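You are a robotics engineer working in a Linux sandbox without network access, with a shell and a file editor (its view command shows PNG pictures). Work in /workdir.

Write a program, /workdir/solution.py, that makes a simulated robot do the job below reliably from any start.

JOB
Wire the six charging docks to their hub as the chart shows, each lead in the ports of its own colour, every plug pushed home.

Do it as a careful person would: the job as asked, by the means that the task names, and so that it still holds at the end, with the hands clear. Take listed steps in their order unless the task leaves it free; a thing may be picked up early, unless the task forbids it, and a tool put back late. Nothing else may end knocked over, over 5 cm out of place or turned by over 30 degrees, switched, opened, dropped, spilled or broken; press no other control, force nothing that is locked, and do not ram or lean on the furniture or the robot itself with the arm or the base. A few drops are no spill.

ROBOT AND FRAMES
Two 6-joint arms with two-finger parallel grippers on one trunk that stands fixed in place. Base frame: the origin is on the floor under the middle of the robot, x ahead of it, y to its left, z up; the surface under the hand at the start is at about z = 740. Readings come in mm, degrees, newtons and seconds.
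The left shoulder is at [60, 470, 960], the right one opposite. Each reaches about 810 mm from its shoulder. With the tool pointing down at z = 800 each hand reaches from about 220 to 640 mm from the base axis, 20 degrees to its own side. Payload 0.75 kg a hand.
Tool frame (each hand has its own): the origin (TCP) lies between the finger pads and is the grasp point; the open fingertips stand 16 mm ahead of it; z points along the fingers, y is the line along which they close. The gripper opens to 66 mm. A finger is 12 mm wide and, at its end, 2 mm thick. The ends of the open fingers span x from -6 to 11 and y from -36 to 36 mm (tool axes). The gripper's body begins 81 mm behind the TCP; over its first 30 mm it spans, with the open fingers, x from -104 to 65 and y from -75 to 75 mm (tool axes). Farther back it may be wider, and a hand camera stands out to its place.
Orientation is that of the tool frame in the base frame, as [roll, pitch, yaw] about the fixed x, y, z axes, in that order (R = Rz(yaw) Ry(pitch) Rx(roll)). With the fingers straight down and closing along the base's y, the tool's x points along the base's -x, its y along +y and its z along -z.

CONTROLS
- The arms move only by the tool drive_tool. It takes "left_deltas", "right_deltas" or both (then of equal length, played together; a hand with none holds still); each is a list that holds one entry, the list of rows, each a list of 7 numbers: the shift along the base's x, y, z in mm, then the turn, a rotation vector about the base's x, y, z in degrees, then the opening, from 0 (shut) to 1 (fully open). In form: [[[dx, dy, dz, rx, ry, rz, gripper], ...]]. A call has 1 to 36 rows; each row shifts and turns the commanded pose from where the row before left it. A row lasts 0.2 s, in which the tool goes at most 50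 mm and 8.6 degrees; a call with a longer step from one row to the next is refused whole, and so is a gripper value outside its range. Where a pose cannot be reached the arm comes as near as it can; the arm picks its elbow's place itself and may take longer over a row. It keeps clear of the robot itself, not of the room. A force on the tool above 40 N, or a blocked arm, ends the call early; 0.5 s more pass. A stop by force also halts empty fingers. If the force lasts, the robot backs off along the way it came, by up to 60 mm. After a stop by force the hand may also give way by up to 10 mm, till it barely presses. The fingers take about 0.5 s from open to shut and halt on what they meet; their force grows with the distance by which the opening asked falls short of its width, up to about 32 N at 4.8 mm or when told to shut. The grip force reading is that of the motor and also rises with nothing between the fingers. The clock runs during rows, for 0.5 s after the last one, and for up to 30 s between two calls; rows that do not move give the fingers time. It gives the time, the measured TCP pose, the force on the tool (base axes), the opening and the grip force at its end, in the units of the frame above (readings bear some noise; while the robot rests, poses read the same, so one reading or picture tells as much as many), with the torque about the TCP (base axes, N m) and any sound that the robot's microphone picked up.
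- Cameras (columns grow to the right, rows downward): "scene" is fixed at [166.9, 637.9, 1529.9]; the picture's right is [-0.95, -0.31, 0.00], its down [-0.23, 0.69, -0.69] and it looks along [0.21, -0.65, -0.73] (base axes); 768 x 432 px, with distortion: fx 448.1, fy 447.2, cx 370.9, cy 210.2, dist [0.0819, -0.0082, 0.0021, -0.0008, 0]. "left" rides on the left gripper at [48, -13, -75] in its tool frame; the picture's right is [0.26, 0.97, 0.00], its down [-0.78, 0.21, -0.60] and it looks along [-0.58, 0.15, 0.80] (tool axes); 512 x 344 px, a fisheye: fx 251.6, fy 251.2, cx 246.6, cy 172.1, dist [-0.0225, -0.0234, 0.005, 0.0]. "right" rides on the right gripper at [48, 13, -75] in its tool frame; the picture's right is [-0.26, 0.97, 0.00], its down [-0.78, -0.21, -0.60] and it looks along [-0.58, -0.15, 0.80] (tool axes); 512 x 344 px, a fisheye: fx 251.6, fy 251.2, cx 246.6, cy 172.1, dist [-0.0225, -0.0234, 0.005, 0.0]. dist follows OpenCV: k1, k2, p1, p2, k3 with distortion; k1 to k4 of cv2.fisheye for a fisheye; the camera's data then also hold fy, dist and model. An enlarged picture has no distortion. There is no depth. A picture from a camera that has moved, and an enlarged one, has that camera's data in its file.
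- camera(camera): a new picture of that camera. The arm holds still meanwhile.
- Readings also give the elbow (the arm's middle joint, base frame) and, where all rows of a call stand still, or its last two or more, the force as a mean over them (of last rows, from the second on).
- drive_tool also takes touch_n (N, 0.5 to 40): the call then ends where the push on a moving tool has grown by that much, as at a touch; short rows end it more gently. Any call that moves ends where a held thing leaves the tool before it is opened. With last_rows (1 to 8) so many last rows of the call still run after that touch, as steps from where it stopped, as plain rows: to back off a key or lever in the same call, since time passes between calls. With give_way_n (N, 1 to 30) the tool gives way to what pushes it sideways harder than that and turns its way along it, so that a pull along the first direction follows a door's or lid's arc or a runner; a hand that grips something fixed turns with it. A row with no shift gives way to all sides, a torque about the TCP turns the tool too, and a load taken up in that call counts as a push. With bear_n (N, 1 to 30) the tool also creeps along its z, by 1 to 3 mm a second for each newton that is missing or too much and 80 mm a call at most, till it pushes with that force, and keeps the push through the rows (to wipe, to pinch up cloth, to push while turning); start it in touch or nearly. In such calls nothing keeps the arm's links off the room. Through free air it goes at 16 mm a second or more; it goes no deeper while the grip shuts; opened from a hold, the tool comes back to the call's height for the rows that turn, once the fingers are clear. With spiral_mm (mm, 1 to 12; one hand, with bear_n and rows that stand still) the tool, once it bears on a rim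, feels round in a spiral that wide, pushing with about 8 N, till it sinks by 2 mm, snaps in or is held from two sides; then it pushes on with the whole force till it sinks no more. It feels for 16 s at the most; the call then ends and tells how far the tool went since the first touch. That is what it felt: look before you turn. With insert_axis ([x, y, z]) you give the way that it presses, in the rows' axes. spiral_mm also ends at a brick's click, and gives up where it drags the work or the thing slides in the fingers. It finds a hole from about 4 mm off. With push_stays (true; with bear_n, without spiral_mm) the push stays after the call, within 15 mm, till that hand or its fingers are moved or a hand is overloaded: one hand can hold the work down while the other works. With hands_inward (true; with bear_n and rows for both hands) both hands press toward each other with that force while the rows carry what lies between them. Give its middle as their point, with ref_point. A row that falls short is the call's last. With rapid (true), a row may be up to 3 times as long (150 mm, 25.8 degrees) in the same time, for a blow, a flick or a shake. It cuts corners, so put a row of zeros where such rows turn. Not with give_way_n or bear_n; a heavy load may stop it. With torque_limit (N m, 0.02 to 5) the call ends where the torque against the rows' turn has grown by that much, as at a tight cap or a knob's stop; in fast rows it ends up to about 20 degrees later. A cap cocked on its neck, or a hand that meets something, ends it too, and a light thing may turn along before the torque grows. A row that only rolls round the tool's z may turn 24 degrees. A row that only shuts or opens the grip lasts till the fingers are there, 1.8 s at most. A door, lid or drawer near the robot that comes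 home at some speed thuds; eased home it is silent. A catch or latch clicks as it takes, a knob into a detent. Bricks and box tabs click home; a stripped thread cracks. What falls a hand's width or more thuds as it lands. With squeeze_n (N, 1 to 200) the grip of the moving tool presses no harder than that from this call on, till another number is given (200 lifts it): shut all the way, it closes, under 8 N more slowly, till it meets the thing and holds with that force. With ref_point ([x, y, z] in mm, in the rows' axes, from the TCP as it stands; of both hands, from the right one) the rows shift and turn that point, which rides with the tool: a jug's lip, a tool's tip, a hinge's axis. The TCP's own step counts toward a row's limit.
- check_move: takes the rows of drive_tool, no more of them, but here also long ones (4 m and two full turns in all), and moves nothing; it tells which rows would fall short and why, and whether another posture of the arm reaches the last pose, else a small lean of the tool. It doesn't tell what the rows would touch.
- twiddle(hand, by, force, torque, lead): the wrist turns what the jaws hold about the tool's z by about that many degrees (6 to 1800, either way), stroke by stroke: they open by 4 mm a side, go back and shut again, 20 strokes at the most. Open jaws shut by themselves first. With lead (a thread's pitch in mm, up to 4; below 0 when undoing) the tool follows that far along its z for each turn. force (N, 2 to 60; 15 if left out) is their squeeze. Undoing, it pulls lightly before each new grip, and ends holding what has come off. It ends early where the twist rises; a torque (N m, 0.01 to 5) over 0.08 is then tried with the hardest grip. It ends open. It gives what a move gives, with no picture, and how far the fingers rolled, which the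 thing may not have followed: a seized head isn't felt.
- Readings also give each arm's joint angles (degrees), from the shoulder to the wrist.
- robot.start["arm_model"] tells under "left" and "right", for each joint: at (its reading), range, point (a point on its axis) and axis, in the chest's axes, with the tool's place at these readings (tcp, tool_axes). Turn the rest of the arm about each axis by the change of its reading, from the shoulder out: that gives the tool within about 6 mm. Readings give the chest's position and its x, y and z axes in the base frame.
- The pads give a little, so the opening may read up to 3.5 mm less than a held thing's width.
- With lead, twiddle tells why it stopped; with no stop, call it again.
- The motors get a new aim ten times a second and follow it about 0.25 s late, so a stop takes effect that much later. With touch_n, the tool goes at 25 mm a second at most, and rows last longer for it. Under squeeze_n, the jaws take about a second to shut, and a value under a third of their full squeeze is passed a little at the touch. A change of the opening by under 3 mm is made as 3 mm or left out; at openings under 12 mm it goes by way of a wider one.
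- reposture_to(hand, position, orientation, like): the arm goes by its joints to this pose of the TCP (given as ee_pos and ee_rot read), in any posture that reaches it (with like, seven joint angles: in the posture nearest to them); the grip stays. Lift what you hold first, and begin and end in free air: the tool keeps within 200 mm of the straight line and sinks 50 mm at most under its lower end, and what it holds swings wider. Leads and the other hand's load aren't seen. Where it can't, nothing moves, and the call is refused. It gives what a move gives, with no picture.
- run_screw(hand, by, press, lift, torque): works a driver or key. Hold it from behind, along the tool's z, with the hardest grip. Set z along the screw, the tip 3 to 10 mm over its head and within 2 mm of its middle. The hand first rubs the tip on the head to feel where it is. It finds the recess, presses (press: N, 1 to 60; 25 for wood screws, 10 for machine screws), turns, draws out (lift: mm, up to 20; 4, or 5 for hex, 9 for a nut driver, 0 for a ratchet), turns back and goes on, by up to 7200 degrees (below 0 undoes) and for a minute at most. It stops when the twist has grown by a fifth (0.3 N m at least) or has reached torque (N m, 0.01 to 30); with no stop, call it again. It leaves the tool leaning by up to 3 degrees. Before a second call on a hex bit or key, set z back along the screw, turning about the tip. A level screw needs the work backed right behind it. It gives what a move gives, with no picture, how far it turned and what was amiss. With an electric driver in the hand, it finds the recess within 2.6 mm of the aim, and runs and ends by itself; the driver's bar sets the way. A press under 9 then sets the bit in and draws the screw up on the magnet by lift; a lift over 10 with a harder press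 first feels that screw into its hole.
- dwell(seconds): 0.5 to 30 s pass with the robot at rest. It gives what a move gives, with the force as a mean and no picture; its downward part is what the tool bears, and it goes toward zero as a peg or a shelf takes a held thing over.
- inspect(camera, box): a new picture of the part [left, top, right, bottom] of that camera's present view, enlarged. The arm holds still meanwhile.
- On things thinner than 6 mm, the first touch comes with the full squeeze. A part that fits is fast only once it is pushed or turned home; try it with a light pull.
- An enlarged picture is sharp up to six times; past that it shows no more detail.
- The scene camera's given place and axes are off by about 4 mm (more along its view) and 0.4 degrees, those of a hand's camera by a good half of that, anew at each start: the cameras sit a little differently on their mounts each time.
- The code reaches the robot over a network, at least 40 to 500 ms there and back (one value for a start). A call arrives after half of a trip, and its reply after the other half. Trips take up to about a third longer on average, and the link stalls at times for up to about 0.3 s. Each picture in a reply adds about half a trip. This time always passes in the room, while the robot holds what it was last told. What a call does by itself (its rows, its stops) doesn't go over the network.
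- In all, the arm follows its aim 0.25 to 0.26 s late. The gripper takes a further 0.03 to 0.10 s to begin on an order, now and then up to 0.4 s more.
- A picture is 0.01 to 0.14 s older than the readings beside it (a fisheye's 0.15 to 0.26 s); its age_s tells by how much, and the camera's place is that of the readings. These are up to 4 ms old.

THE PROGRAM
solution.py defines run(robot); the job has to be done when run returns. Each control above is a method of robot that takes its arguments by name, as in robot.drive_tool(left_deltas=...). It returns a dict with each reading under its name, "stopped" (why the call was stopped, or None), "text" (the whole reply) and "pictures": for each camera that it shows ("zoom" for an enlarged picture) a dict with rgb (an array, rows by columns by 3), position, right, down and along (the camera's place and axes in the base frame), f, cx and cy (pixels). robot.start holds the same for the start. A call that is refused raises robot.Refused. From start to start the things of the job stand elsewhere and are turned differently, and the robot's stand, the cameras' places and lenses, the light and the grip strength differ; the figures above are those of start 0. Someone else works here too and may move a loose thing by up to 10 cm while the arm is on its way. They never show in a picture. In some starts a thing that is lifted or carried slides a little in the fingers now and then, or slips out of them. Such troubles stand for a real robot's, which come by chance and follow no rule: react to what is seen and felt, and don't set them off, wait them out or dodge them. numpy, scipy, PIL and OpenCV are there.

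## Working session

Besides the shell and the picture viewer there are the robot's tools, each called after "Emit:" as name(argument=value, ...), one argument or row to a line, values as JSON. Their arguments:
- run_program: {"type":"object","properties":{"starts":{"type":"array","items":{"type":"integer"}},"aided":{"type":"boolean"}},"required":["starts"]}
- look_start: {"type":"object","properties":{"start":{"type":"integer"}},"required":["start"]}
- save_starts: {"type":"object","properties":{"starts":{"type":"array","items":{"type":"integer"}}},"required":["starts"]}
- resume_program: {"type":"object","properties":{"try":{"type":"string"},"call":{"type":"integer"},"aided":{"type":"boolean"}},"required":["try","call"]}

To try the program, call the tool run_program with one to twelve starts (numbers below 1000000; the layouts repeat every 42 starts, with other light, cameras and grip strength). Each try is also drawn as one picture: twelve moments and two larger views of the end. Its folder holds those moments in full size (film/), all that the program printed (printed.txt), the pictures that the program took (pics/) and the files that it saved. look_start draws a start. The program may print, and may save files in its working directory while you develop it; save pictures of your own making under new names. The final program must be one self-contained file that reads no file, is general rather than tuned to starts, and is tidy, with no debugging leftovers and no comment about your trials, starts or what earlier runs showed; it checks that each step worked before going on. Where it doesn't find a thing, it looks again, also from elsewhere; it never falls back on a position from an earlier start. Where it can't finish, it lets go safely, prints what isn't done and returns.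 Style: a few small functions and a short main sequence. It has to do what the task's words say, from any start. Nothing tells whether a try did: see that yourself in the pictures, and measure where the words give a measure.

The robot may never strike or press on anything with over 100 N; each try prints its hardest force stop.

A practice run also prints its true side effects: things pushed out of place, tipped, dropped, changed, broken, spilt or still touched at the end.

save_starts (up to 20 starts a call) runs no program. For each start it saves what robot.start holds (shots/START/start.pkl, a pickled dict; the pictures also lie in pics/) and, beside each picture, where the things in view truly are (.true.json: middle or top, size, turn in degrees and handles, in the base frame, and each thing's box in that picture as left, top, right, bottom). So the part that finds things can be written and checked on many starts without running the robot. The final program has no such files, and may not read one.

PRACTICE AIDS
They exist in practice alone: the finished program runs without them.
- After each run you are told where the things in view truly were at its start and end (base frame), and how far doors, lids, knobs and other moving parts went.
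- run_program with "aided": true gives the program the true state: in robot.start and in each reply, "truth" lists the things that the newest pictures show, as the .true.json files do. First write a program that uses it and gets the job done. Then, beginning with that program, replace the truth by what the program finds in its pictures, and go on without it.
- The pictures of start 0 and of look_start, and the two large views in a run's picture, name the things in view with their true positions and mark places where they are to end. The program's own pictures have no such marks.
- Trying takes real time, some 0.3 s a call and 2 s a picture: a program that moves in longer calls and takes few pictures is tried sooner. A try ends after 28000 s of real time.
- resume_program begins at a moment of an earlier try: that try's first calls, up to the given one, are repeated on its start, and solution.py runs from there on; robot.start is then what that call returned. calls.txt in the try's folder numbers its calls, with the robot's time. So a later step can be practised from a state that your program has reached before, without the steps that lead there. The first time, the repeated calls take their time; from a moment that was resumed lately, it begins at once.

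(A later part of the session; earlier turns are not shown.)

```bash
cd /workdir && cat runs/016_start0/log.txt | cut -c1-220
```

```text
[-1] swing left 0 [ -1.96 -11.42 110.85  -0.29  90.58  -1.97]
[-1] swing right 0 [ -1.96 -11.41 110.84  -0.3   90.61  -1.98]
[-1] swing left 0 [ 70.83  12.45  92.32 -36.02  67.01  82.87]
[0] adjust [ 542.7  -114.85   -1.89   -0.     -0.96   -0.62    1.83    0.45   -0.09   -0.04    0.26   -0.1     0.02    0.      0.01] 0.3108380875115328
[0] swing left 0 [ 70.39  55.62  39.59 -38.85  72.32  76.54]
[1] adjust [551.84 -99.45   0.58   0.    -0.96   0.44   1.06   0.59   2.75   0.02   0.37  -0.33  -0.1   -0.01  -0.03] 0.8524145865142094
[1] swing left 0 [ 56.82  50.23  56.26 -16.4   53.2   39.9 ]
[2] adjust [552.98 -99.41   0.45   0.01  -0.72   0.39   0.76   0.27   2.78   0.71   0.9    0.17  -0.05   0.12   0.04] 0.8779871973773116
[2] swing left 0 [ 69.85  60.11  36.94 -24.91  85.87  97.75]
[3] swing left 0 [ 63.36  60.72  36.69 -23.4   72.45  68.94]
[4] adjust [553.53 -99.37   0.25   0.    -0.75   0.5    0.67   0.14   2.91   0.82   1.01   0.32  -0.04   0.12   0.03] 0.930502880761114
[4] swing left 0 [57.21 51.17 35.96 -8.39 87.5  57.41]
[5] adjust [554.55 -99.45   0.24  -0.02  -0.57   0.95   0.56  -0.57   3.16   0.03   3.8    0.26  -0.23   0.18   0.11] 1.2799982136238062
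[5] swing left 0 [ -1.96 -11.42 110.85  -0.29  90.58  -1.97]
[5] swing right 0 [ 70.84  12.46  92.32 -36.03  67.04  82.86]
[6] adjust [ 546.78 -105.29   -0.62    0.72   -0.62    1.05    0.56   -0.56    3.09    0.39    3.87    0.1    -0.23    0.14    0.07   -1.52   -0.61    0.1     1.86    0.38   -0.83   -0.32    0.23    0.29
    0.05    0.02    0.02] 1.1062763967294906
[6] swing right 0 [ 58.13  24.11  97.35 -48.87  46.88  89.68]
[7] adjust [ 544.54 -107.73   -0.95    0.95   -0.59    1.      0.55   -0.58    3.01    0.31    3.93    0.19   -0.22    0.13    0.06   -0.32   -0.73    1.33    0.52    0.26    1.68   -0.16    0.49    0.18
    0.09   -0.02    0.  ] 1.1255739676335836
[7] swing right 0 [ 41.22  21.78 108.9  -16.38  26.29  30.4 ]
[8] adjust [ 544.51 -107.67   -1.14    0.95   -0.59    1.02    0.54   -0.58    2.89    0.55    4.07    0.24   -0.22    0.1     0.03   -0.05   -0.24    0.63    0.69    0.64    1.59   -1.21    0.56    1.64
   -0.13   -0.15   -0.05] 1.1967054669067159
[8] swing right 0 [ 56.42  46.84  62.78 -26.61  69.19  91.88]
[9] adjust [ 551.4  -101.44   -0.48    0.26   -0.61    1.07    0.53   -0.58    2.88    0.77    4.13    0.28   -0.22    0.09    0.01   -0.33    0.38   -0.04    0.48    0.1     0.97    0.33    1.17    4.5
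   -0.04   -0.06   -0.05] 1.2839376727813403
[9] swing right 0 [ 50.31  35.6   85.12 -26.98  46.2   67.42]
[10] adjust [ 551.65 -101.25   -0.45    0.24   -0.61    1.06    0.53   -0.58    2.89    0.75    4.12    0.28   -0.22    0.09    0.02   -0.34    0.43   -0.12    0.54    0.11    0.96    0.62    1.      4.88
   -0.1    -0.03   -0.04] 1.2640803362739024
[10] swing right 0 [42.93 41.59 53.8  -6.99 77.44 44.44]
[11] adjust [553.53 -99.69  -0.18   0.06  -0.61   1.05   0.53  -0.58   2.94   0.64   4.07   0.28  -0.22   0.11   0.03  -0.36   0.58  -0.18   0.35  -0.31   0.82   0.52   1.16   5.51  -0.12  -0.13  -0.11] 1.283981064462434
[11] swing right 0 [ 25.1   -2.85 129.48 -35.14  25.23  53.62]
[13] dock green 0.98 [  -1.73 -176.35    1.68] [1.  1.  0.7]
[14] dock orange 0.98 [  -3.21 -345.43    2.28] [1. 1. 1.]
[15] dock purple 0.99 [  -1.89 -260.71    1.51] [1.   1.   0.61]
[15] swing right 0 [ -1.96 -11.41 110.84  -0.3   90.61  -1.98]
[15] swing left 0 [ 50.83  17.76 100.91 -39.15  44.62  75.08]
[17] dock blue 0.96 [ -0.44 344.99  -0.55] [0.08 0.78 0.09]
[18] dock red 1.0 [ -1.69 173.24   0.89] [0.08 0.76 0.04]
[19] dock yellow 0.9 [ -2.47 262.58   1.14] [1.   1.   0.91]
[19] swing left 0 [ -1.96 -11.42 110.85  -0.29  90.58  -1.97]
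[19] swing right 0 [ 35.     2.22 123.2  -39.84  31.09  65.55]
[20] swing right 0 [ -1.96 -11.41 110.84  -0.3   90.61  -1.98]
[20] swing left 0 [ 55.58  25.9   87.74 -37.26  51.21  75.39]
[22] dock blue 0.91 [ -2.62 347.27   1.56] [1.   1.   0.65]
[23] dock red 0.99 [ -1.78 177.8    1.25] [1.   1.   0.91]
[23] swing left 0 [ -1.96 -11.42 110.85  -0.29  90.58  -1.97]
[23] swing right 0 [ 55.67   6.44  94.32 -10.33  72.7   58.15]
[25] lying purple flat [0.84 0.2  0.45 0.27 0.2  0.07] [ 355.99 -252.05  744.71] [ -2.06  -0.33 109.  ]
[25] GRIP purple flat right (25, 0, 0) True 51.1
[25] swing right 0 [  22.21   20.01  119.98   36.82   44.85 -114.46]
[26] lying purple flat [0.86 0.62 0.25 0.28 0.26 0.19] [ 353.77 -252.76  746.34] [ -0.03  -3.37 108.64]
[27] lying purple flat [0.22 0.85 0.26 0.31 0.17 0.23] [ 353.46 -252.18  746.35] [  0.67  -2.41 108.77]
[27] down 62.8 [ 0.6   0.98 -1.78] F [-5.8 -3.3  5. ] w 35.4  
[27] shut 64.5 [ 1.8   0.96 -1.89] F [-2.  -0.6  1.2] w 15.9  
[27] swing right 40 [ 36.75  31.04 104.51 -32.82  27.97  63.92]
[28] held [0.6  0.45 0.34 0.26 0.19] [-2.14  2.56  1.64 -0.15  0.07  0.72] 15.9
[29] port [-1.   -0.46  0.87] [0.77 0.   1.  ]
[29]   from [-13.6    0.4   -0.69  -0.04  -0.11   0.27]
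[29]   push 0 [-7.18  1.07  0.98] [-7.3 -6.   2.5] 
[29]   push 8 [-4.27  0.46  1.06] [-15.   -2.9   2.2] 
[29]   push 14 [-1.88  0.04  0.65] [-17.7   0.1   2.8] 
[29]   push 19 [1.12 0.22 0.42] [-25.5  -0.5   3.3] ['heard: snap']
[29] swing right 0 [ 35.38  35.56  83.73 -16.2   45.42  45.4 ]
[30] port [-0.81 -0.05  1.88] [1.   0.74 0.  ]
[30] home? [ 1.04 -0.08  0.16  0.35  0.33  0.21] [0.51 0.82]
[30] RESULT ('purple', 'flat') True
[30] swing right 0 [ 55.67   6.44  94.32 -10.33  72.7   58.15]
[32] lying orange flat [1.   0.16 0.23 0.41 0.54 0.14] [ 418.64 -110.47  747.09] [ -0.96   0.14 103.74]
[32] GRIP orange flat right (25, 0, 0) True 95.0
[32] swing right 0 [ 35.59  35.74  89.86  31.33  49.08 -87.91]
[33] lying orange flat [0.84 0.63 0.26 0.32 0.18 0.21] [ 416.42 -112.8   746.52] [  0.45  -1.76 103.7 ]
[34] lying orange flat [0.84 0.64 0.24 0.28 0.21 0.09] [ 416.78 -112.69  746.45] [  0.12  -0.66 103.66]
[34] down 106.5 [-0.22 -0.38 -3.01] F [-4.4 -3.3  1. ] w 26.7  
[34] shut 108.1 [ 0.28 -0.18 -2.71] F [-3.9 -2.2  0.3] w 15.7  
[34] swing right 40 [ 40.33  33.91  99.02 -31.67  31.55  65.47]
[35] held [0.61 0.4  0.15 0.24 0.18] [-0.94  0.18  0.98 -0.05  0.62  0.48] 15.9
[36] port [-2.54 -0.09  1.08] [1.   0.   0.65]
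[36]   from [-13.94   0.26   0.21  -0.13  -0.14   0.05]
[36]   push 0 [-7.13  0.51 -0.92] [-6.5 -4.8  1.6] 
[36]   push 8 [-4.44 -0.5  -0.85] [-13.4  -3.1   1.2] 
[36]   push 14 [-2.54 -0.41 -0.96] [-20.7  -3.8   2.8] 
[36]   push 19 [ 1.16 -0.54 -0.97] [-19.4   0.2  -0.9] ['heard: snap']
[36] swing right 0 [ 38.7   39.44  76.5  -16.39  49.46  47.95]
[37] port [-1.1   0.03  1.77] [0.85 0.74 0.  ]
[37] home? [ 0.01 -0.22 -0.31 -0.66 -0.12  0.43] [0.9  0.53]
[37] RESULT ('orange', 'flat') True
[37] swing right 0 [ 55.67   6.44  94.32 -10.33  72.7   58.15]
[39] lying green flat [0.41 0.22 0.39 0.3  0.48 0.08] [ 455.59 -209.34  748.  ] [ 94.46  -3.85 103.43]
[40] lying green round [0.25 0.26 0.82 0.59 0.23 0.1 ] [ 521.76 -548.46  746.63] [  2.03   1.59 -77.64]
[40] swing right 0 [ 65.06  34.54  51.26 -10.84  89.14  64.7 ]
[42] lying green flat [0.35 0.19 0.34 0.23 0.05 0.02] [ 458.4  -217.61  745.12] [ -2.94  -1.47 104.51]
[43] lying green round [0.54 0.27 0.8  0.69 0.19 0.3 ] [ 521.08 -549.64  747.65] [  0.54   0.88 -77.57]
[43] swing right 0 [45.74 17.87 78.7  10.74 93.99 45.45]
[45] lying green flat [0.65 0.25 0.32 0.31 0.19 0.08] [ 458.9  -210.97  744.81] [  0.75  -3.6  103.86]
[45] GRIP green flat right (25, 0, 0) True 144.0
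[45] swing right 0 [  22.2    33.97   93.77   31.66   52.93 -101.26]
[46] lying green flat [0.64 0.19 0.21 0.31 0.22 0.16] [ 454.22 -212.61  746.19] [  0.7   -2.11 100.94]
[47] lying green round [0.14 0.25 0.2  0.25 0.21 0.17] [ 452.72 -215.38  745.6 ] [  0.18   0.15 105.46]
[47] SETBACK it doesn't lie as it was seen
[47] swing right 0 [ 55.67   6.44  94.32 -10.33  72.7   58.15]
[49] lying green flat [0.46 0.32 0.35 0.35 0.34 0.06] [ 456.9  -210.81  745.96] [  0.39  -0.16 102.18]
[50] lying green round [0.26 0.24 0.87 0.58 0.25 0.22] [ 521.26 -547.79  747.38] [  1.32   1.43 -77.73]
[50] swing right 0 [ 37.88 -13.99 117.51  -7.93  67.2   40.33]
[52] lying green flat [0.55 0.32 0.44 0.21 0.51 0.17] [ 456.95 -209.78  746.21] [  1.3   -1.37 102.78]
[52] GRIP green flat right (25, 0, 0) True 159.7
[52] swing right 0 [  22.47   33.36   94.61   31.89   52.18 -100.26]
[53] lying green flat [0.69 0.2  0.24 0.29 0.22 0.19] [ 453.93 -212.42  746.64] [  0.52  -1.84 101.02]
[54] lying green flat [0.29 0.5  0.17 0.4  0.17 0.21] [ 453.75 -211.12  745.91] [ -0.1    1.86 -78.7 ]
[54] SETBACK it doesn't lie as it was seen
[54] swing right 0 [ 55.67   6.44  94.32 -10.33  72.7   58.15]
[56] lying green flat [0.46 0.22 0.35 0.3  0.33 0.42] [ 457.41 -211.14  744.87] [  0.68  -1.7  103.  ]
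[57] lying green round [0.26 0.27 0.89 0.57 0.24 0.23] [ 521.16 -547.71  747.09] [  1.53   1.33 -77.74]
[57] swing right 0 [ 37.88 -13.99 117.51  -7.93  67.2   40.33]
[59] lying green flat [0.55 0.25 0.46 0.17 0.52 0.22] [ 456.98 -209.3   745.57] [  1.1   -1.73 102.93]
[59] GRIP green flat right (25, 0, 0) True 175.6
[59] swing right 0 [  22.52   33.5    94.5    31.89   52.2  -100.36]
[60] lying green flat [0.69 0.19 0.25 0.36 0.21 0.1 ] [ 453.75 -213.2   746.32] [  0.55  -1.65 100.91]
[61] lying green flat [0.74 0.16 0.26 0.25 0.17 0.18] [ 454.03 -211.82  745.85] [  0.46  -2.46 101.35]
[61] down 187.2 [5.11 3.64 7.55] F [-2.7 -1.2 10.8] w 26.7  
< truncated lines 155-430 >
...8] held [0.69 0.58 0.47 0.3  0.24] [-0.58  0.7  -0.06  1.63  0.73  0.15] 11.9
[189] port [ 6.   -0.02 -2.  ] [0. 0. 0.]
[190] held [0.66 0.57 0.56 0.33 0.23] [-1.86 -0.41  0.96  1.97  2.1  -0.1 ] 11.9
[191] port [ 6.    0.98 -2.  ] [0. 0. 0.]
[192] held [0.68 0.64 0.5  0.32 0.26] [-1.98 -0.08  1.01 -0.79  1.24  0.06] 11.9
[193] port [ 6.    0.98 -2.  ] [0. 0. 0.]
[194] held [0.71 0.55 0.5  0.4  0.19] [ 2.85  0.3  -1.43  0.36 -1.54  0.18] 11.9
[195] port [ 1. -0. -0.] [0. 0. 0.]
[196] held [0.7  0.48 0.57 0.3  0.17] [-2.   -0.2   1.17 -0.82 -0.44 -0.41] 11.9
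[197] port [ 2.   -0.01  0.  ] [0. 0. 0.]
[198] held [0.66 0.65 0.7  0.35 0.44] [-4.44 -1.07  1.94  2.06  8.08  0.07] 11.9
[198] SETBACK it has slid too far in the fingers
[198] lay down [-70.   0. -24.] [ 0.    0.   -0.18] True
[198] swing left 0 [ 51.04  41.61  78.5  -26.72  46.76  67.12]
[198] swing left 0 [ 55.66   6.44  94.33 -10.32  72.68  58.16]
[200] lying red round [0.16 0.14 0.93 0.64 0.42 0.32] [466.59  82.52 745.12] [-4.32  0.98  0.02]
[200] GRIP red round left (25, 0, 0) True 807.3
[200] swing left 0 [ 50.73  41.35  79.48 -27.01  46.07  67.45]
[201] lying red round [0.27 0.23 0.75 0.63 0.44 0.38] [466.76  81.32 747.13] [-1.14  1.94 -0.15]
[202] lying red round [0.26 0.28 0.86 0.61 0.48 0.36] [466.97  80.86 747.38] [-0.05  1.24 -0.12]
[202] down 817.5 [ 0.73 -0.38  0.49] F [-3.1  4.1 -0.1] w 22.9  
[202] shut 819.1 [ 0.14 -1.08  0.6 ] F [-0.7  1.9 -0.7] w 11.9  
[202] swing left 0 [ 47.34  41.25  83.38 -27.98  41.31  66.11]
[203] held [0.68 0.42 0.4  0.25 0.32] [-0.86  0.54 -0.28  1.97  0.92  0.17] 11.9
[204] port [ 6.   -1.02 -2.  ] [0. 0. 0.]
[205] held [0.64 0.55 0.59 0.31 0.45] [-2.04 -0.4   1.11  1.25  2.08 -0.12] 11.9
[206] port [ 4.   -0.01 -1.  ] [0. 0. 0.]
[207] held [0.68 0.69 0.55 0.38 0.3 ] [ 4.55  0.69 -1.93 -0.77 -7.33 -0.47] 11.9
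[208] port [ 5.   -0.02 -1.  ] [0. 0. 0.]
[209] held [0.74 0.5  0.79 0.39 0.24] [-3.48 -0.62  1.88 -0.64  6.86  0.61] 11.9
[210] port [ 5.   -0.02 -1.  ] [0. 0. 0.]
[211] held [0.65 0.63 0.42 0.22 0.39] [-1.94  0.06  1.15 -0.17 -0.34 -0.05] 11.9
[212] port [ 5.   -0.02 -1.  ] [0. 0. 0.]
[213] held [0.71 0.48 0.68 0.31 0.44] [ 0.03 -0.09 -0.04  0.36  0.01 -0.12] 11.9
[214] port [ 4.    0.99 -1.  ] [0. 0. 0.]
[214] SETBACK it doesn't go in
[214] lay down [-70.   0. -24.] [ 0.    0.   -0.18] True
[214] swing left 0 [ 51.04  41.61  78.5  -26.72  46.76  67.12]
[214] swing left 0 [ 55.66   6.44  94.33 -10.32  72.68  58.16]
[216] lying red round [0.19 0.35 0.94 0.64 0.44 0.31] [465.28  82.6  745.28] [-3.56  0.57 -0.86]
[216] GRIP red round left (25, 0, 0) True 869.8
[216] swing left 0 [ 50.74  40.99  80.14 -26.94  45.47  66.71]
[217] lying red round [0.25 0.22 0.78 0.63 0.41 0.37] [465.56  80.76 747.05] [-1.08  1.99 -1.02]
[218] lying red round [0.27 0.28 0.61 0.86 0.49 0.37] [465.96  81.1  747.45] [ 0.06  1.07 -1.08]
[218] down 879.8 [0.14 0.94 0.33] F [-2.8  1.9  0.4] w 22.9  
[218] shut 881.4 [ 1.33 -0.56  0.73] F [ 3.8 -3.5 -0.1] w 11.9  
[218] swing left 0 [ 47.24  41.37  83.06 -27.85  41.44  65.87]
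[219] held [0.7  0.45 0.65 0.26 0.49] [ 1.77  0.66 -0.3   2.01 -0.94  0.29] 11.9
[220] port [ 6.   -0.02 -2.  ] [0. 0. 0.]
[221] held [0.74 0.61 0.53 0.38 0.29] [ 0.38  0.21 -0.21 -0.83 -0.57  0.11] 11.9
[222] port [ 5.   -0.02 -2.  ] [0. 0. 0.]
[223] held [0.71 0.49 0.49 0.28 0.22] [-0.45 -0.03  0.19 -0.14  0.95  0.11] 11.9
[224] port [ 4.   -0.01 -1.  ] [0. 0. 0.]
[225] held [0.68 0.58 0.4  0.31 0.23] [-2.03 -0.43  1.09  0.8   2.64  0.01] 11.9
[226] port [ 1. -0.  1.] [0. 0. 0.]
[227] held [0.63 0.63 0.59 0.26 0.28] [ 3.67  0.42 -1.55 -1.25 -6.32 -0.89] 11.9
[228] port [ 6.   -0.02 -2.  ] [0. 0. 0.]
[229] held [0.66 0.46 0.72 0.23 0.5 ] [-3.45 -0.77  1.76  2.76  8.24  0.07] 11.9
[230] port [ 4.   -1.01  0.  ] [0. 0. 0.]
[230] SETBACK it doesn't go in
[230] lay down [-70.   0. -24.] [ 0.    0.   -0.18] True
[230] swing left 0 [ 51.04  41.61  78.5  -26.72  46.76  67.12]
[230] swing left 0 [ 55.66   6.44  94.33 -10.32  72.68  58.16]
[232] lying red round [0.2  0.18 0.9  0.64 0.42 0.32] [464.15  82.44 745.13] [-4.54  0.35 -0.29]
[232] GRIP red round left (25, 0, 0) True 931.8
[232] swing left 0 [ 50.92  41.02  80.11 -27.11  45.76  67.51]
[233] lying red round [0.27 0.24 0.76 0.63 0.41 0.38] [464.54  80.92 747.12] [-0.87  2.03 -0.55]
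[234] lying red round [0.25 0.14 0.83 0.61 0.49 0.28] [464.98  80.99 747.35] [ 0.18  1.38 -0.48]
[234] down 942.0 [ 0.31 -0.52 -0.26] F [-4.1  3.1 -0.1] w 22.9  
[234] shut 943.6 [ 0.12 -0.93 -0.15] F [-2.7  3.4 -0.4] w 11.9  
[234] swing left 0 [ 47.36  41.35  83.35 -28.02  41.25  66.18]
[235] held [0.68 0.47 0.59 0.26 0.49] [-0.73  0.35 -0.06  1.75  0.94  0.18] 11.9
[236] port [ 5.   -0.02 -1.  ] [0. 0. 0.]
[237] held [0.68 0.58 0.51 0.39 0.46] [-0.81 -0.07  0.44  0.5   0.93  0.1 ] 11.9
[238] port [ 4.   -0.01 -1.  ] [0. 0. 0.]
[239] held [0.68 0.68 0.55 0.3  0.16] [ 3.42  0.45 -1.4  -1.1  -6.48 -0.79] 11.9
[240] port [ 2.   -0.01  0.  ] [0. 0. 0.]
[241] held [0.72 0.48 0.75 0.32 0.51] [-3.94 -1.08  2.14  1.52  7.35  0.09] 11.9
[242] port [ 4.   -0.01 -1.  ] [0. 0. 0.]
[243] held [0.68 0.63 0.57 0.36 0.39] [-1.55  0.15  0.9   0.31 -0.76  0.13] 11.9
[244] port [ 4.   -0.01  0.  ] [0. 0. 0.]
[245] held [0.68 0.62 0.67 0.32 0.14] [-0.48 -0.14  0.21  0.42  0.9  -0.04] 11.9
[246] port [ 6.    0.98 -2.  ] [0. 0. 0.]
[246] SETBACK it doesn't go in
[246] lay down [-70.   0. -24.] [ 0.    0.   -0.18] True
[246] swing left 0 [ 51.04  41.61  78.5  -26.72  46.76  67.12]
[246] RESULT ('red', 'round') False
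[246] swing left 0 [ 37.87 -13.99 117.52  -7.92  67.17  40.34]
[248] lying yellow round [0.17 0.15 0.24 0.14 0.08 0.05] [466.82 -84.85 743.93] [ -0.36   0.78 178.87]
[248] swing left 0 [ 55.66   6.44  94.33 -10.32  72.68  58.16]
[250] lying yellow round [0.3  0.27 1.   0.26 0.68 0.44] [326.21 142.51 744.44] [-4.16 -0.72 99.23]
[250] GRIP yellow round left (25, 0, 0) True 996.5
[250] swing left 0 [ 56.    41.7   78.94 -10.24  82.45 158.64]
[251] lying yellow round [0.21 0.34 0.51 0.22 0.31 0.24] [318.08 145.65 745.28] [  2.15   1.02 100.98]
[252] lying yellow round [0.36 0.24 0.22 0.38 0.17 0.18] [318.93 145.69 746.43] [ -0.88   1.21 -80.75]
[252] SETBACK it doesn't lie as it was seen
[252] swing left 0 [45.74 17.87 78.69 10.75 93.97 45.46]
[254] lying yellow round [0.29 0.33 0.97 0.17 0.58 0.22] [325.68 142.   744.59] [-0.41 -0.49 99.43]
[254] GRIP yellow round left (25, 0, 0) True 1009.2
[254] swing left 0 [ 56.05  41.73  78.85 -10.14  82.55 158.84]
[255] lying yellow flat [0.34 0.19 0.23 0.3  0.11 0.19] [317.28 143.45 746.14] [  1.13   1.19 104.53]
[255] SETBACK it doesn't lie as it was seen
[255] swing left 0 [45.74 17.87 78.69 10.75 93.97 45.46]
[257] lying yellow round [0.28 0.3  1.   0.31 0.65 0.2 ] [325.81 142.29 743.96] [-3.96 -0.56 99.3 ]
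[257] GRIP yellow round left (25, 0, 0) True 1019.3
[257] swing left 0 [ 56.04  41.75  78.95 -10.2   82.41 158.74]
[258] lying yellow round [0.33 0.25 0.35 0.5  0.24 0.22] [318.12 145.53 744.98] [  2.66   0.54 101.1 ]
[259] lying yellow flat [0.38 0.24 0.24 0.2  0.3  0.16] [316.86 144.72 744.65] [  0.73  -0.4  104.4 ]
[259] SETBACK it doesn't lie as it was seen
[259] swing left 0 [45.74 17.87 78.69 10.75 93.97 45.46]
[261] lying yellow round [0.32 0.31 1.   0.27 0.67 0.23] [325.71 142.23 744.17] [-3.7   0.1  99.19]
[261] GRIP yellow round left (25, 0, 0) True 1032.1
[261] swing left 0 [ 56.07  41.72  78.97 -10.23  82.41 158.68]
[262] lying yellow flat [0.35 0.18 0.22 0.31 0.24 0.17] [317.48 144.43 745.2 ] [  0.59   1.1  104.22]
[262] SETBACK it doesn't lie as it was seen
[262] swing left 0 [45.74 17.87 78.69 10.75 93.97 45.46]
[264] lying yellow round [0.29 0.28 1.   0.32 0.57 0.23] [325.88 142.14 743.83] [-3.71 -0.14 99.21]
[264] GRIP yellow round left (25, 0, 0) True 1042.1
[264] swing left 0 [ 56.06  41.78  78.92 -10.23  82.4  158.69]
[265] lying yellow round [0.36 0.23 0.39 0.3  0.12 0.22] [319.21 145.86 746.13] [ -1.52   0.44 -80.63]
[265] SETBACK it doesn't lie as it was seen
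[265] swing left 0 [45.74 17.87 78.69 10.75 93.97 45.46]
[267] lying yellow round [0.3  0.33 1.   0.23 0.57 0.27] [325.81 142.31 743.96] [-3.82 -0.06 99.25]
[267] GRIP yellow round left (25, 0, 0) True 1052.2
[267] swing left 0 [ 56.05  41.74  78.97 -10.22  82.39 158.71]
[268] lying yellow round [0.37 0.24 0.52 0.32 0.22 0.17] [317.88 145.55 745.08] [  0.97   1.04 101.5 ]
[269] lying yellow flat [0.33 0.19 0.21 0.3  0.1  0.27] [316.7  144.61 744.96] [  0.92  -0.86 104.79]
[269] SETBACK it doesn't lie as it was seen
[269] RESULT ('yellow', 'round') False
[269] swing left 0 [ 37.87 -13.99 117.52  -7.92  67.17  40.34]
[271] lying blue round [0.36 0.28 0.97 0.23 0.35 0.14] [444.04 283.24 742.61] [-8.27  1.27 78.55]
[271] GRIP blue round left (25, 0, 0) True 1065.0
[271] swing left 0 [ 36.88  34.79  92.74 -24.67  65.93 128.3 ]
[272] lying blue round [0.36 0.22 0.91 0.63 0.57 0.35] [438.37 285.83 746.49] [ 1.33 -0.81 78.84]
[273] lying blue round [0.34 0.22 0.82 0.62 0.37 0.19] [437.73 285.18 747.09] [ 0.97 -0.35 78.99]
[273] down 1075.6 [ 0.78 -0.06  0.79] F [0.  0.5 1.7] w 22.9  
[273] shut 1077.2 [0.98 0.04 0.88] F [-0.3 -0.8  0.3] w 11.9  
[273] swing left 0 [ 29.94  26.1  113.   -33.56  22.32  58.95]
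[274] held [0.72 0.62 0.54 0.35 0.23] [ 0.94  0.46  0.44  0.99 -0.01 -0.02] 11.9
[275] port [ 5.    0.98 -1.  ] [0. 0. 0.]
[276] held [0.66 0.68 0.43 0.37 0.24] [ 2.75  0.45 -0.87  0.81 -8.77 -0.76] 11.9
[277] port [ 4.   -0.01 -1.  ] [0. 0. 0.]
[278] held [0.64 0.55 0.67 0.35 0.25] [-1.93 -0.55  0.87 -1.22  7.46  0.1 ] 11.9
[279] port [ 5.    0.98 -2.  ] [0. 0. 0.]
[280] held [0.78 0.34 0.53 0.33 0.29] [-0.52  0.01  0.27  0.31  0.53  0.29] 11.9
[281] port [ 5.    0.98 -2.  ] [0. 0. 0.]
[282] held [0.72 0.66 0.51 0.36 0.23] [ 0.78  0.11 -0.34  0.66 -1.17 -0.19] 11.9
[283] port [ 3.    0.99 -1.  ] [0. 0. 0.]
[284] held [0.7  0.6  0.44 0.35 0.26] [-0.66 -0.16  0.3  -0.31  1.08  0.04] 11.9
[285] port [ 3.    0.99 -1.  ] [0. 0. 0.]
[285] SETBACK it doesn't go in
[285] lay down [-70.   0. -24.] [ 0.    0.   -0.18] True
[285] swing left 0 [ 35.11  24.05 111.76 -32.25  26.98  61.69]
[285] swing left 0 [ 37.87 -13.99 117.52  -7.92  67.17  40.34]
[287] lying blue round [0.34 0.26 0.9  0.55 0.27 0.16] [468.36 255.97 744.15] [-6.57  1.01  9.54]
[287] GRIP blue round left (25, 0, 0) True 1128.7
[287] swing left 0 [ 35.6   25.51 109.98 -35.3   31.23  73.53]
[288] lying blue round [0.41 0.24 0.84 0.63 0.36 0.1 ] [466.69 256.01 746.59] [ 0.14  1.55 10.3 ]
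[289] lying blue round [0.42 0.16 0.62 0.63 0.36 0.2 ] [468.34 256.51 746.25] [   1.04    0.39 -170.79]
[289] SETBACK it doesn't lie as it was seen
[289] swing left 0 [ 37.87 -13.99 117.52  -7.92  67.17  40.34]
[291] lying blue round [0.34 0.17 0.9  0.61 0.34 0.36] [468.67 255.44 744.04] [-6.37  0.57  9.69]
[291] GRIP blue round left (25, 0, 0) True 1140.3
[291] swing left 0 [ 35.66  25.62 109.81 -35.28  31.37  73.69]
[292] lying blue round [0.32 0.36 0.84 0.23 0.27 0.36] [466.88 255.91 746.61] [0.31 0.93 9.77]
[293] lying blue round [0.44 0.16 0.62 0.62 0.44 0.24] [468.43 256.41 746.54] [   0.26   -0.36 -170.56]
[293] SETBACK it doesn't lie as it was seen
[293] swing left 0 [ 37.87 -13.99 117.52  -7.92  67.17  40.34]
[295] lying blue round [0.31 0.1  0.89 0.27 0.22 0.08] [468.08 255.94 744.9 ] [-6.15  1.51  9.48]
[295] GRIP blue round left (25, 0, 0) True 1151.9
[295] swing left 0 [ 35.62  25.37 110.04 -35.21  31.28  73.39]
[296] lying blue round [0.41 0.29 0.84 0.27 0.14 0.35] [468.58 256.51 746.5 ] [-0.53  0.25  9.71]
[297] lying blue round [0.42 0.15 0.62 0.62 0.35 0.24] [469.52 256.87 746.93] [   0.53    0.02 -170.35]
[297] SETBACK it doesn't lie as it was seen
[297] swing left 0 [ 37.87 -13.99 117.52  -7.92  67.17  40.34]
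[299] lying blue round [0.3  0.29 0.9  0.6  0.18 0.35] [468.62 255.97 743.89] [-6.03  0.52  9.74]
[299] GRIP blue round left (25, 0, 0) True 1163.4
[299] swing left 0 [ 35.61  25.6  109.88 -35.33  31.32  73.75]
[300] lying blue round [0.42 0.23 0.84 0.63 0.08 0.27] [466.76 255.69 746.27] [-0.03  1.04  9.41]
[301] lying blue round [0.42 0.16 0.62 0.63 0.24 0.4 ] [468.75 256.34 746.53] [   0.56    0.26 -170.69]
[301] SETBACK it doesn't lie as it was seen
[301] swing left 0 [ 37.87 -13.99 117.52  -7.92  67.17  40.34]
[303] lying blue round [0.31 0.12 0.9  0.6  0.24 0.35] [468.05 256.01 744.28] [-6.95  1.32  9.57]
[303] GRIP blue round left (25, 0, 0) True 1174.8
[303] swing left 0 [ 35.62  25.46 110.04 -35.32  31.24  73.6 ]
[304] lying blue round [0.25 0.46 0.42 0.84 0.15 0.32] [468.38 255.45 746.84] [-0.08  0.81 10.08]
[305] lying blue round [0.18 0.28 0.63 0.43 0.25 0.35] [468.67 256.34 746.56] [   0.19    0.22 -170.62]
[305] SETBACK it doesn't lie as it was seen
[305] RESULT ('blue', 'round') False
[305] swing left 0 [ 53.93  63.31  33.11 -25.94  67.03  60.49]
[306] port [-1.59  0.38  2.16] [1.   0.75 0.  ]
[306] home? [-8.88  0.    0.01 -0.05  0.01  0.04] [0.14 0.  ]
[306] swing left 0 [ -1.96 -11.42 110.85  -0.29  90.58  -1.97]
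[306] swing right 0 [ 47.03  57.18  42.39 -15.75  67.37  51.6 ]
[307] port [-1.07  3.01 -0.75] [0.83 0.74 0.  ]
[307] home? [ 0.17 -0.21 -0.04 -0.11 -0.18  0.62] [0.47 0.47]
[307] swing right 0 [ 44.5   49.6   57.14 -16.13  59.81  51.16]
[308] port [-1.86 -1.46  1.48] [0.48 0.73 0.  ]
[308] home? [-0.19  0.29 -0.12  0.19  0.07  0.04] [0.3  0.18]
[308] swing right 0 [ 41.73  44.01  67.86 -16.35  54.15  49.88]
[309] port [-1.96 -1.91  0.98] [1.   0.74 0.  ]
[309] home? [ 9.5   0.   -0.01 -0.01 -0.01  0.01] [0.16 0.  ]
[309] swing right 0 [ 38.7   39.44  76.5  -16.39  49.46  47.95]
[310] port [-1.32 -2.74  1.52] [0.78 0.74 0.  ]
[310] home? [-0.01 -0.26 -0.37 -0.67 -0.1   1.28] [0.95 0.53]
[310] swing right 0 [ 35.38  35.56  83.73 -16.2   45.42  45.4 ]
[311] port [-1.41 -3.01  1.67] [0.94 0.74 0.  ]
[311] home? [-2.23 -0.47  0.06  0.09  0.2   1.07] [0.33 0.  ]
[311] swing right 0 [ 26.26  28.02  97.09 -14.39  37.77  36.5 ]
[312] port [ 0.32 -3.29 -0.07] [1. 1. 0.]
[312] home? [ 7.62 -0.03 -0.   -3.74 -0.01  0.05] [0.16 0.  ]
[312] swing right 0 [  3.66  21.12 109.04  -2.61  29.95   5.85]
[313] port [ 0.89 -4.64 -1.14] [0.92 1.   0.  ]
[313] home? [-0.47 -0.11 -0.11 -0.1   0.27  0.86] [0.91 0.53]
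[313] swing right 0 [ 15.6   23.48 105.15  -9.95  32.5   23.27]
[314] port [ 1.11  6.28 -2.08] [0.9 1.  0. ]
[314] home? [-1.16  0.3   0.04 -2.04  0.09  0.24] [0.56 0.94]
[314] swing right 0 [ -1.96 -11.41 110.84  -0.3   90.61  -1.98]
[314] swing left 0 [ 37.98  37.89  79.14 -16.32  48.12  47.16]
[315] port [ 2.18 -5.31 -2.15] [1. 1. 1.]
[315] home? [ 8.31  0.03  0.02  1.2   0.02 -0.02] [0.14 0.  ]
[315] swing left 0 [ 29.48  29.94  93.67 -15.14  39.8   39.56]
[316] port [0.26 2.07 0.21] [1. 1. 0.]
[316] home? [ 7.58  0.09  0.01  3.28  0.01 -0.16] [0.16 0.  ]
[316] swing left 0 [ 44.85  49.72  56.66 -16.07  60.13  51.05]
[317] port [ 1.52 -3.75 -0.1 ] [1.   1.   0.33]
[317] home? [ 7.79  0.03 -0.01  2.   -0.01 -0.01] [0.14 0.  ]
[317] swing left 0 [ -1.96 -11.42 110.85  -0.29  90.58  -1.97]
```

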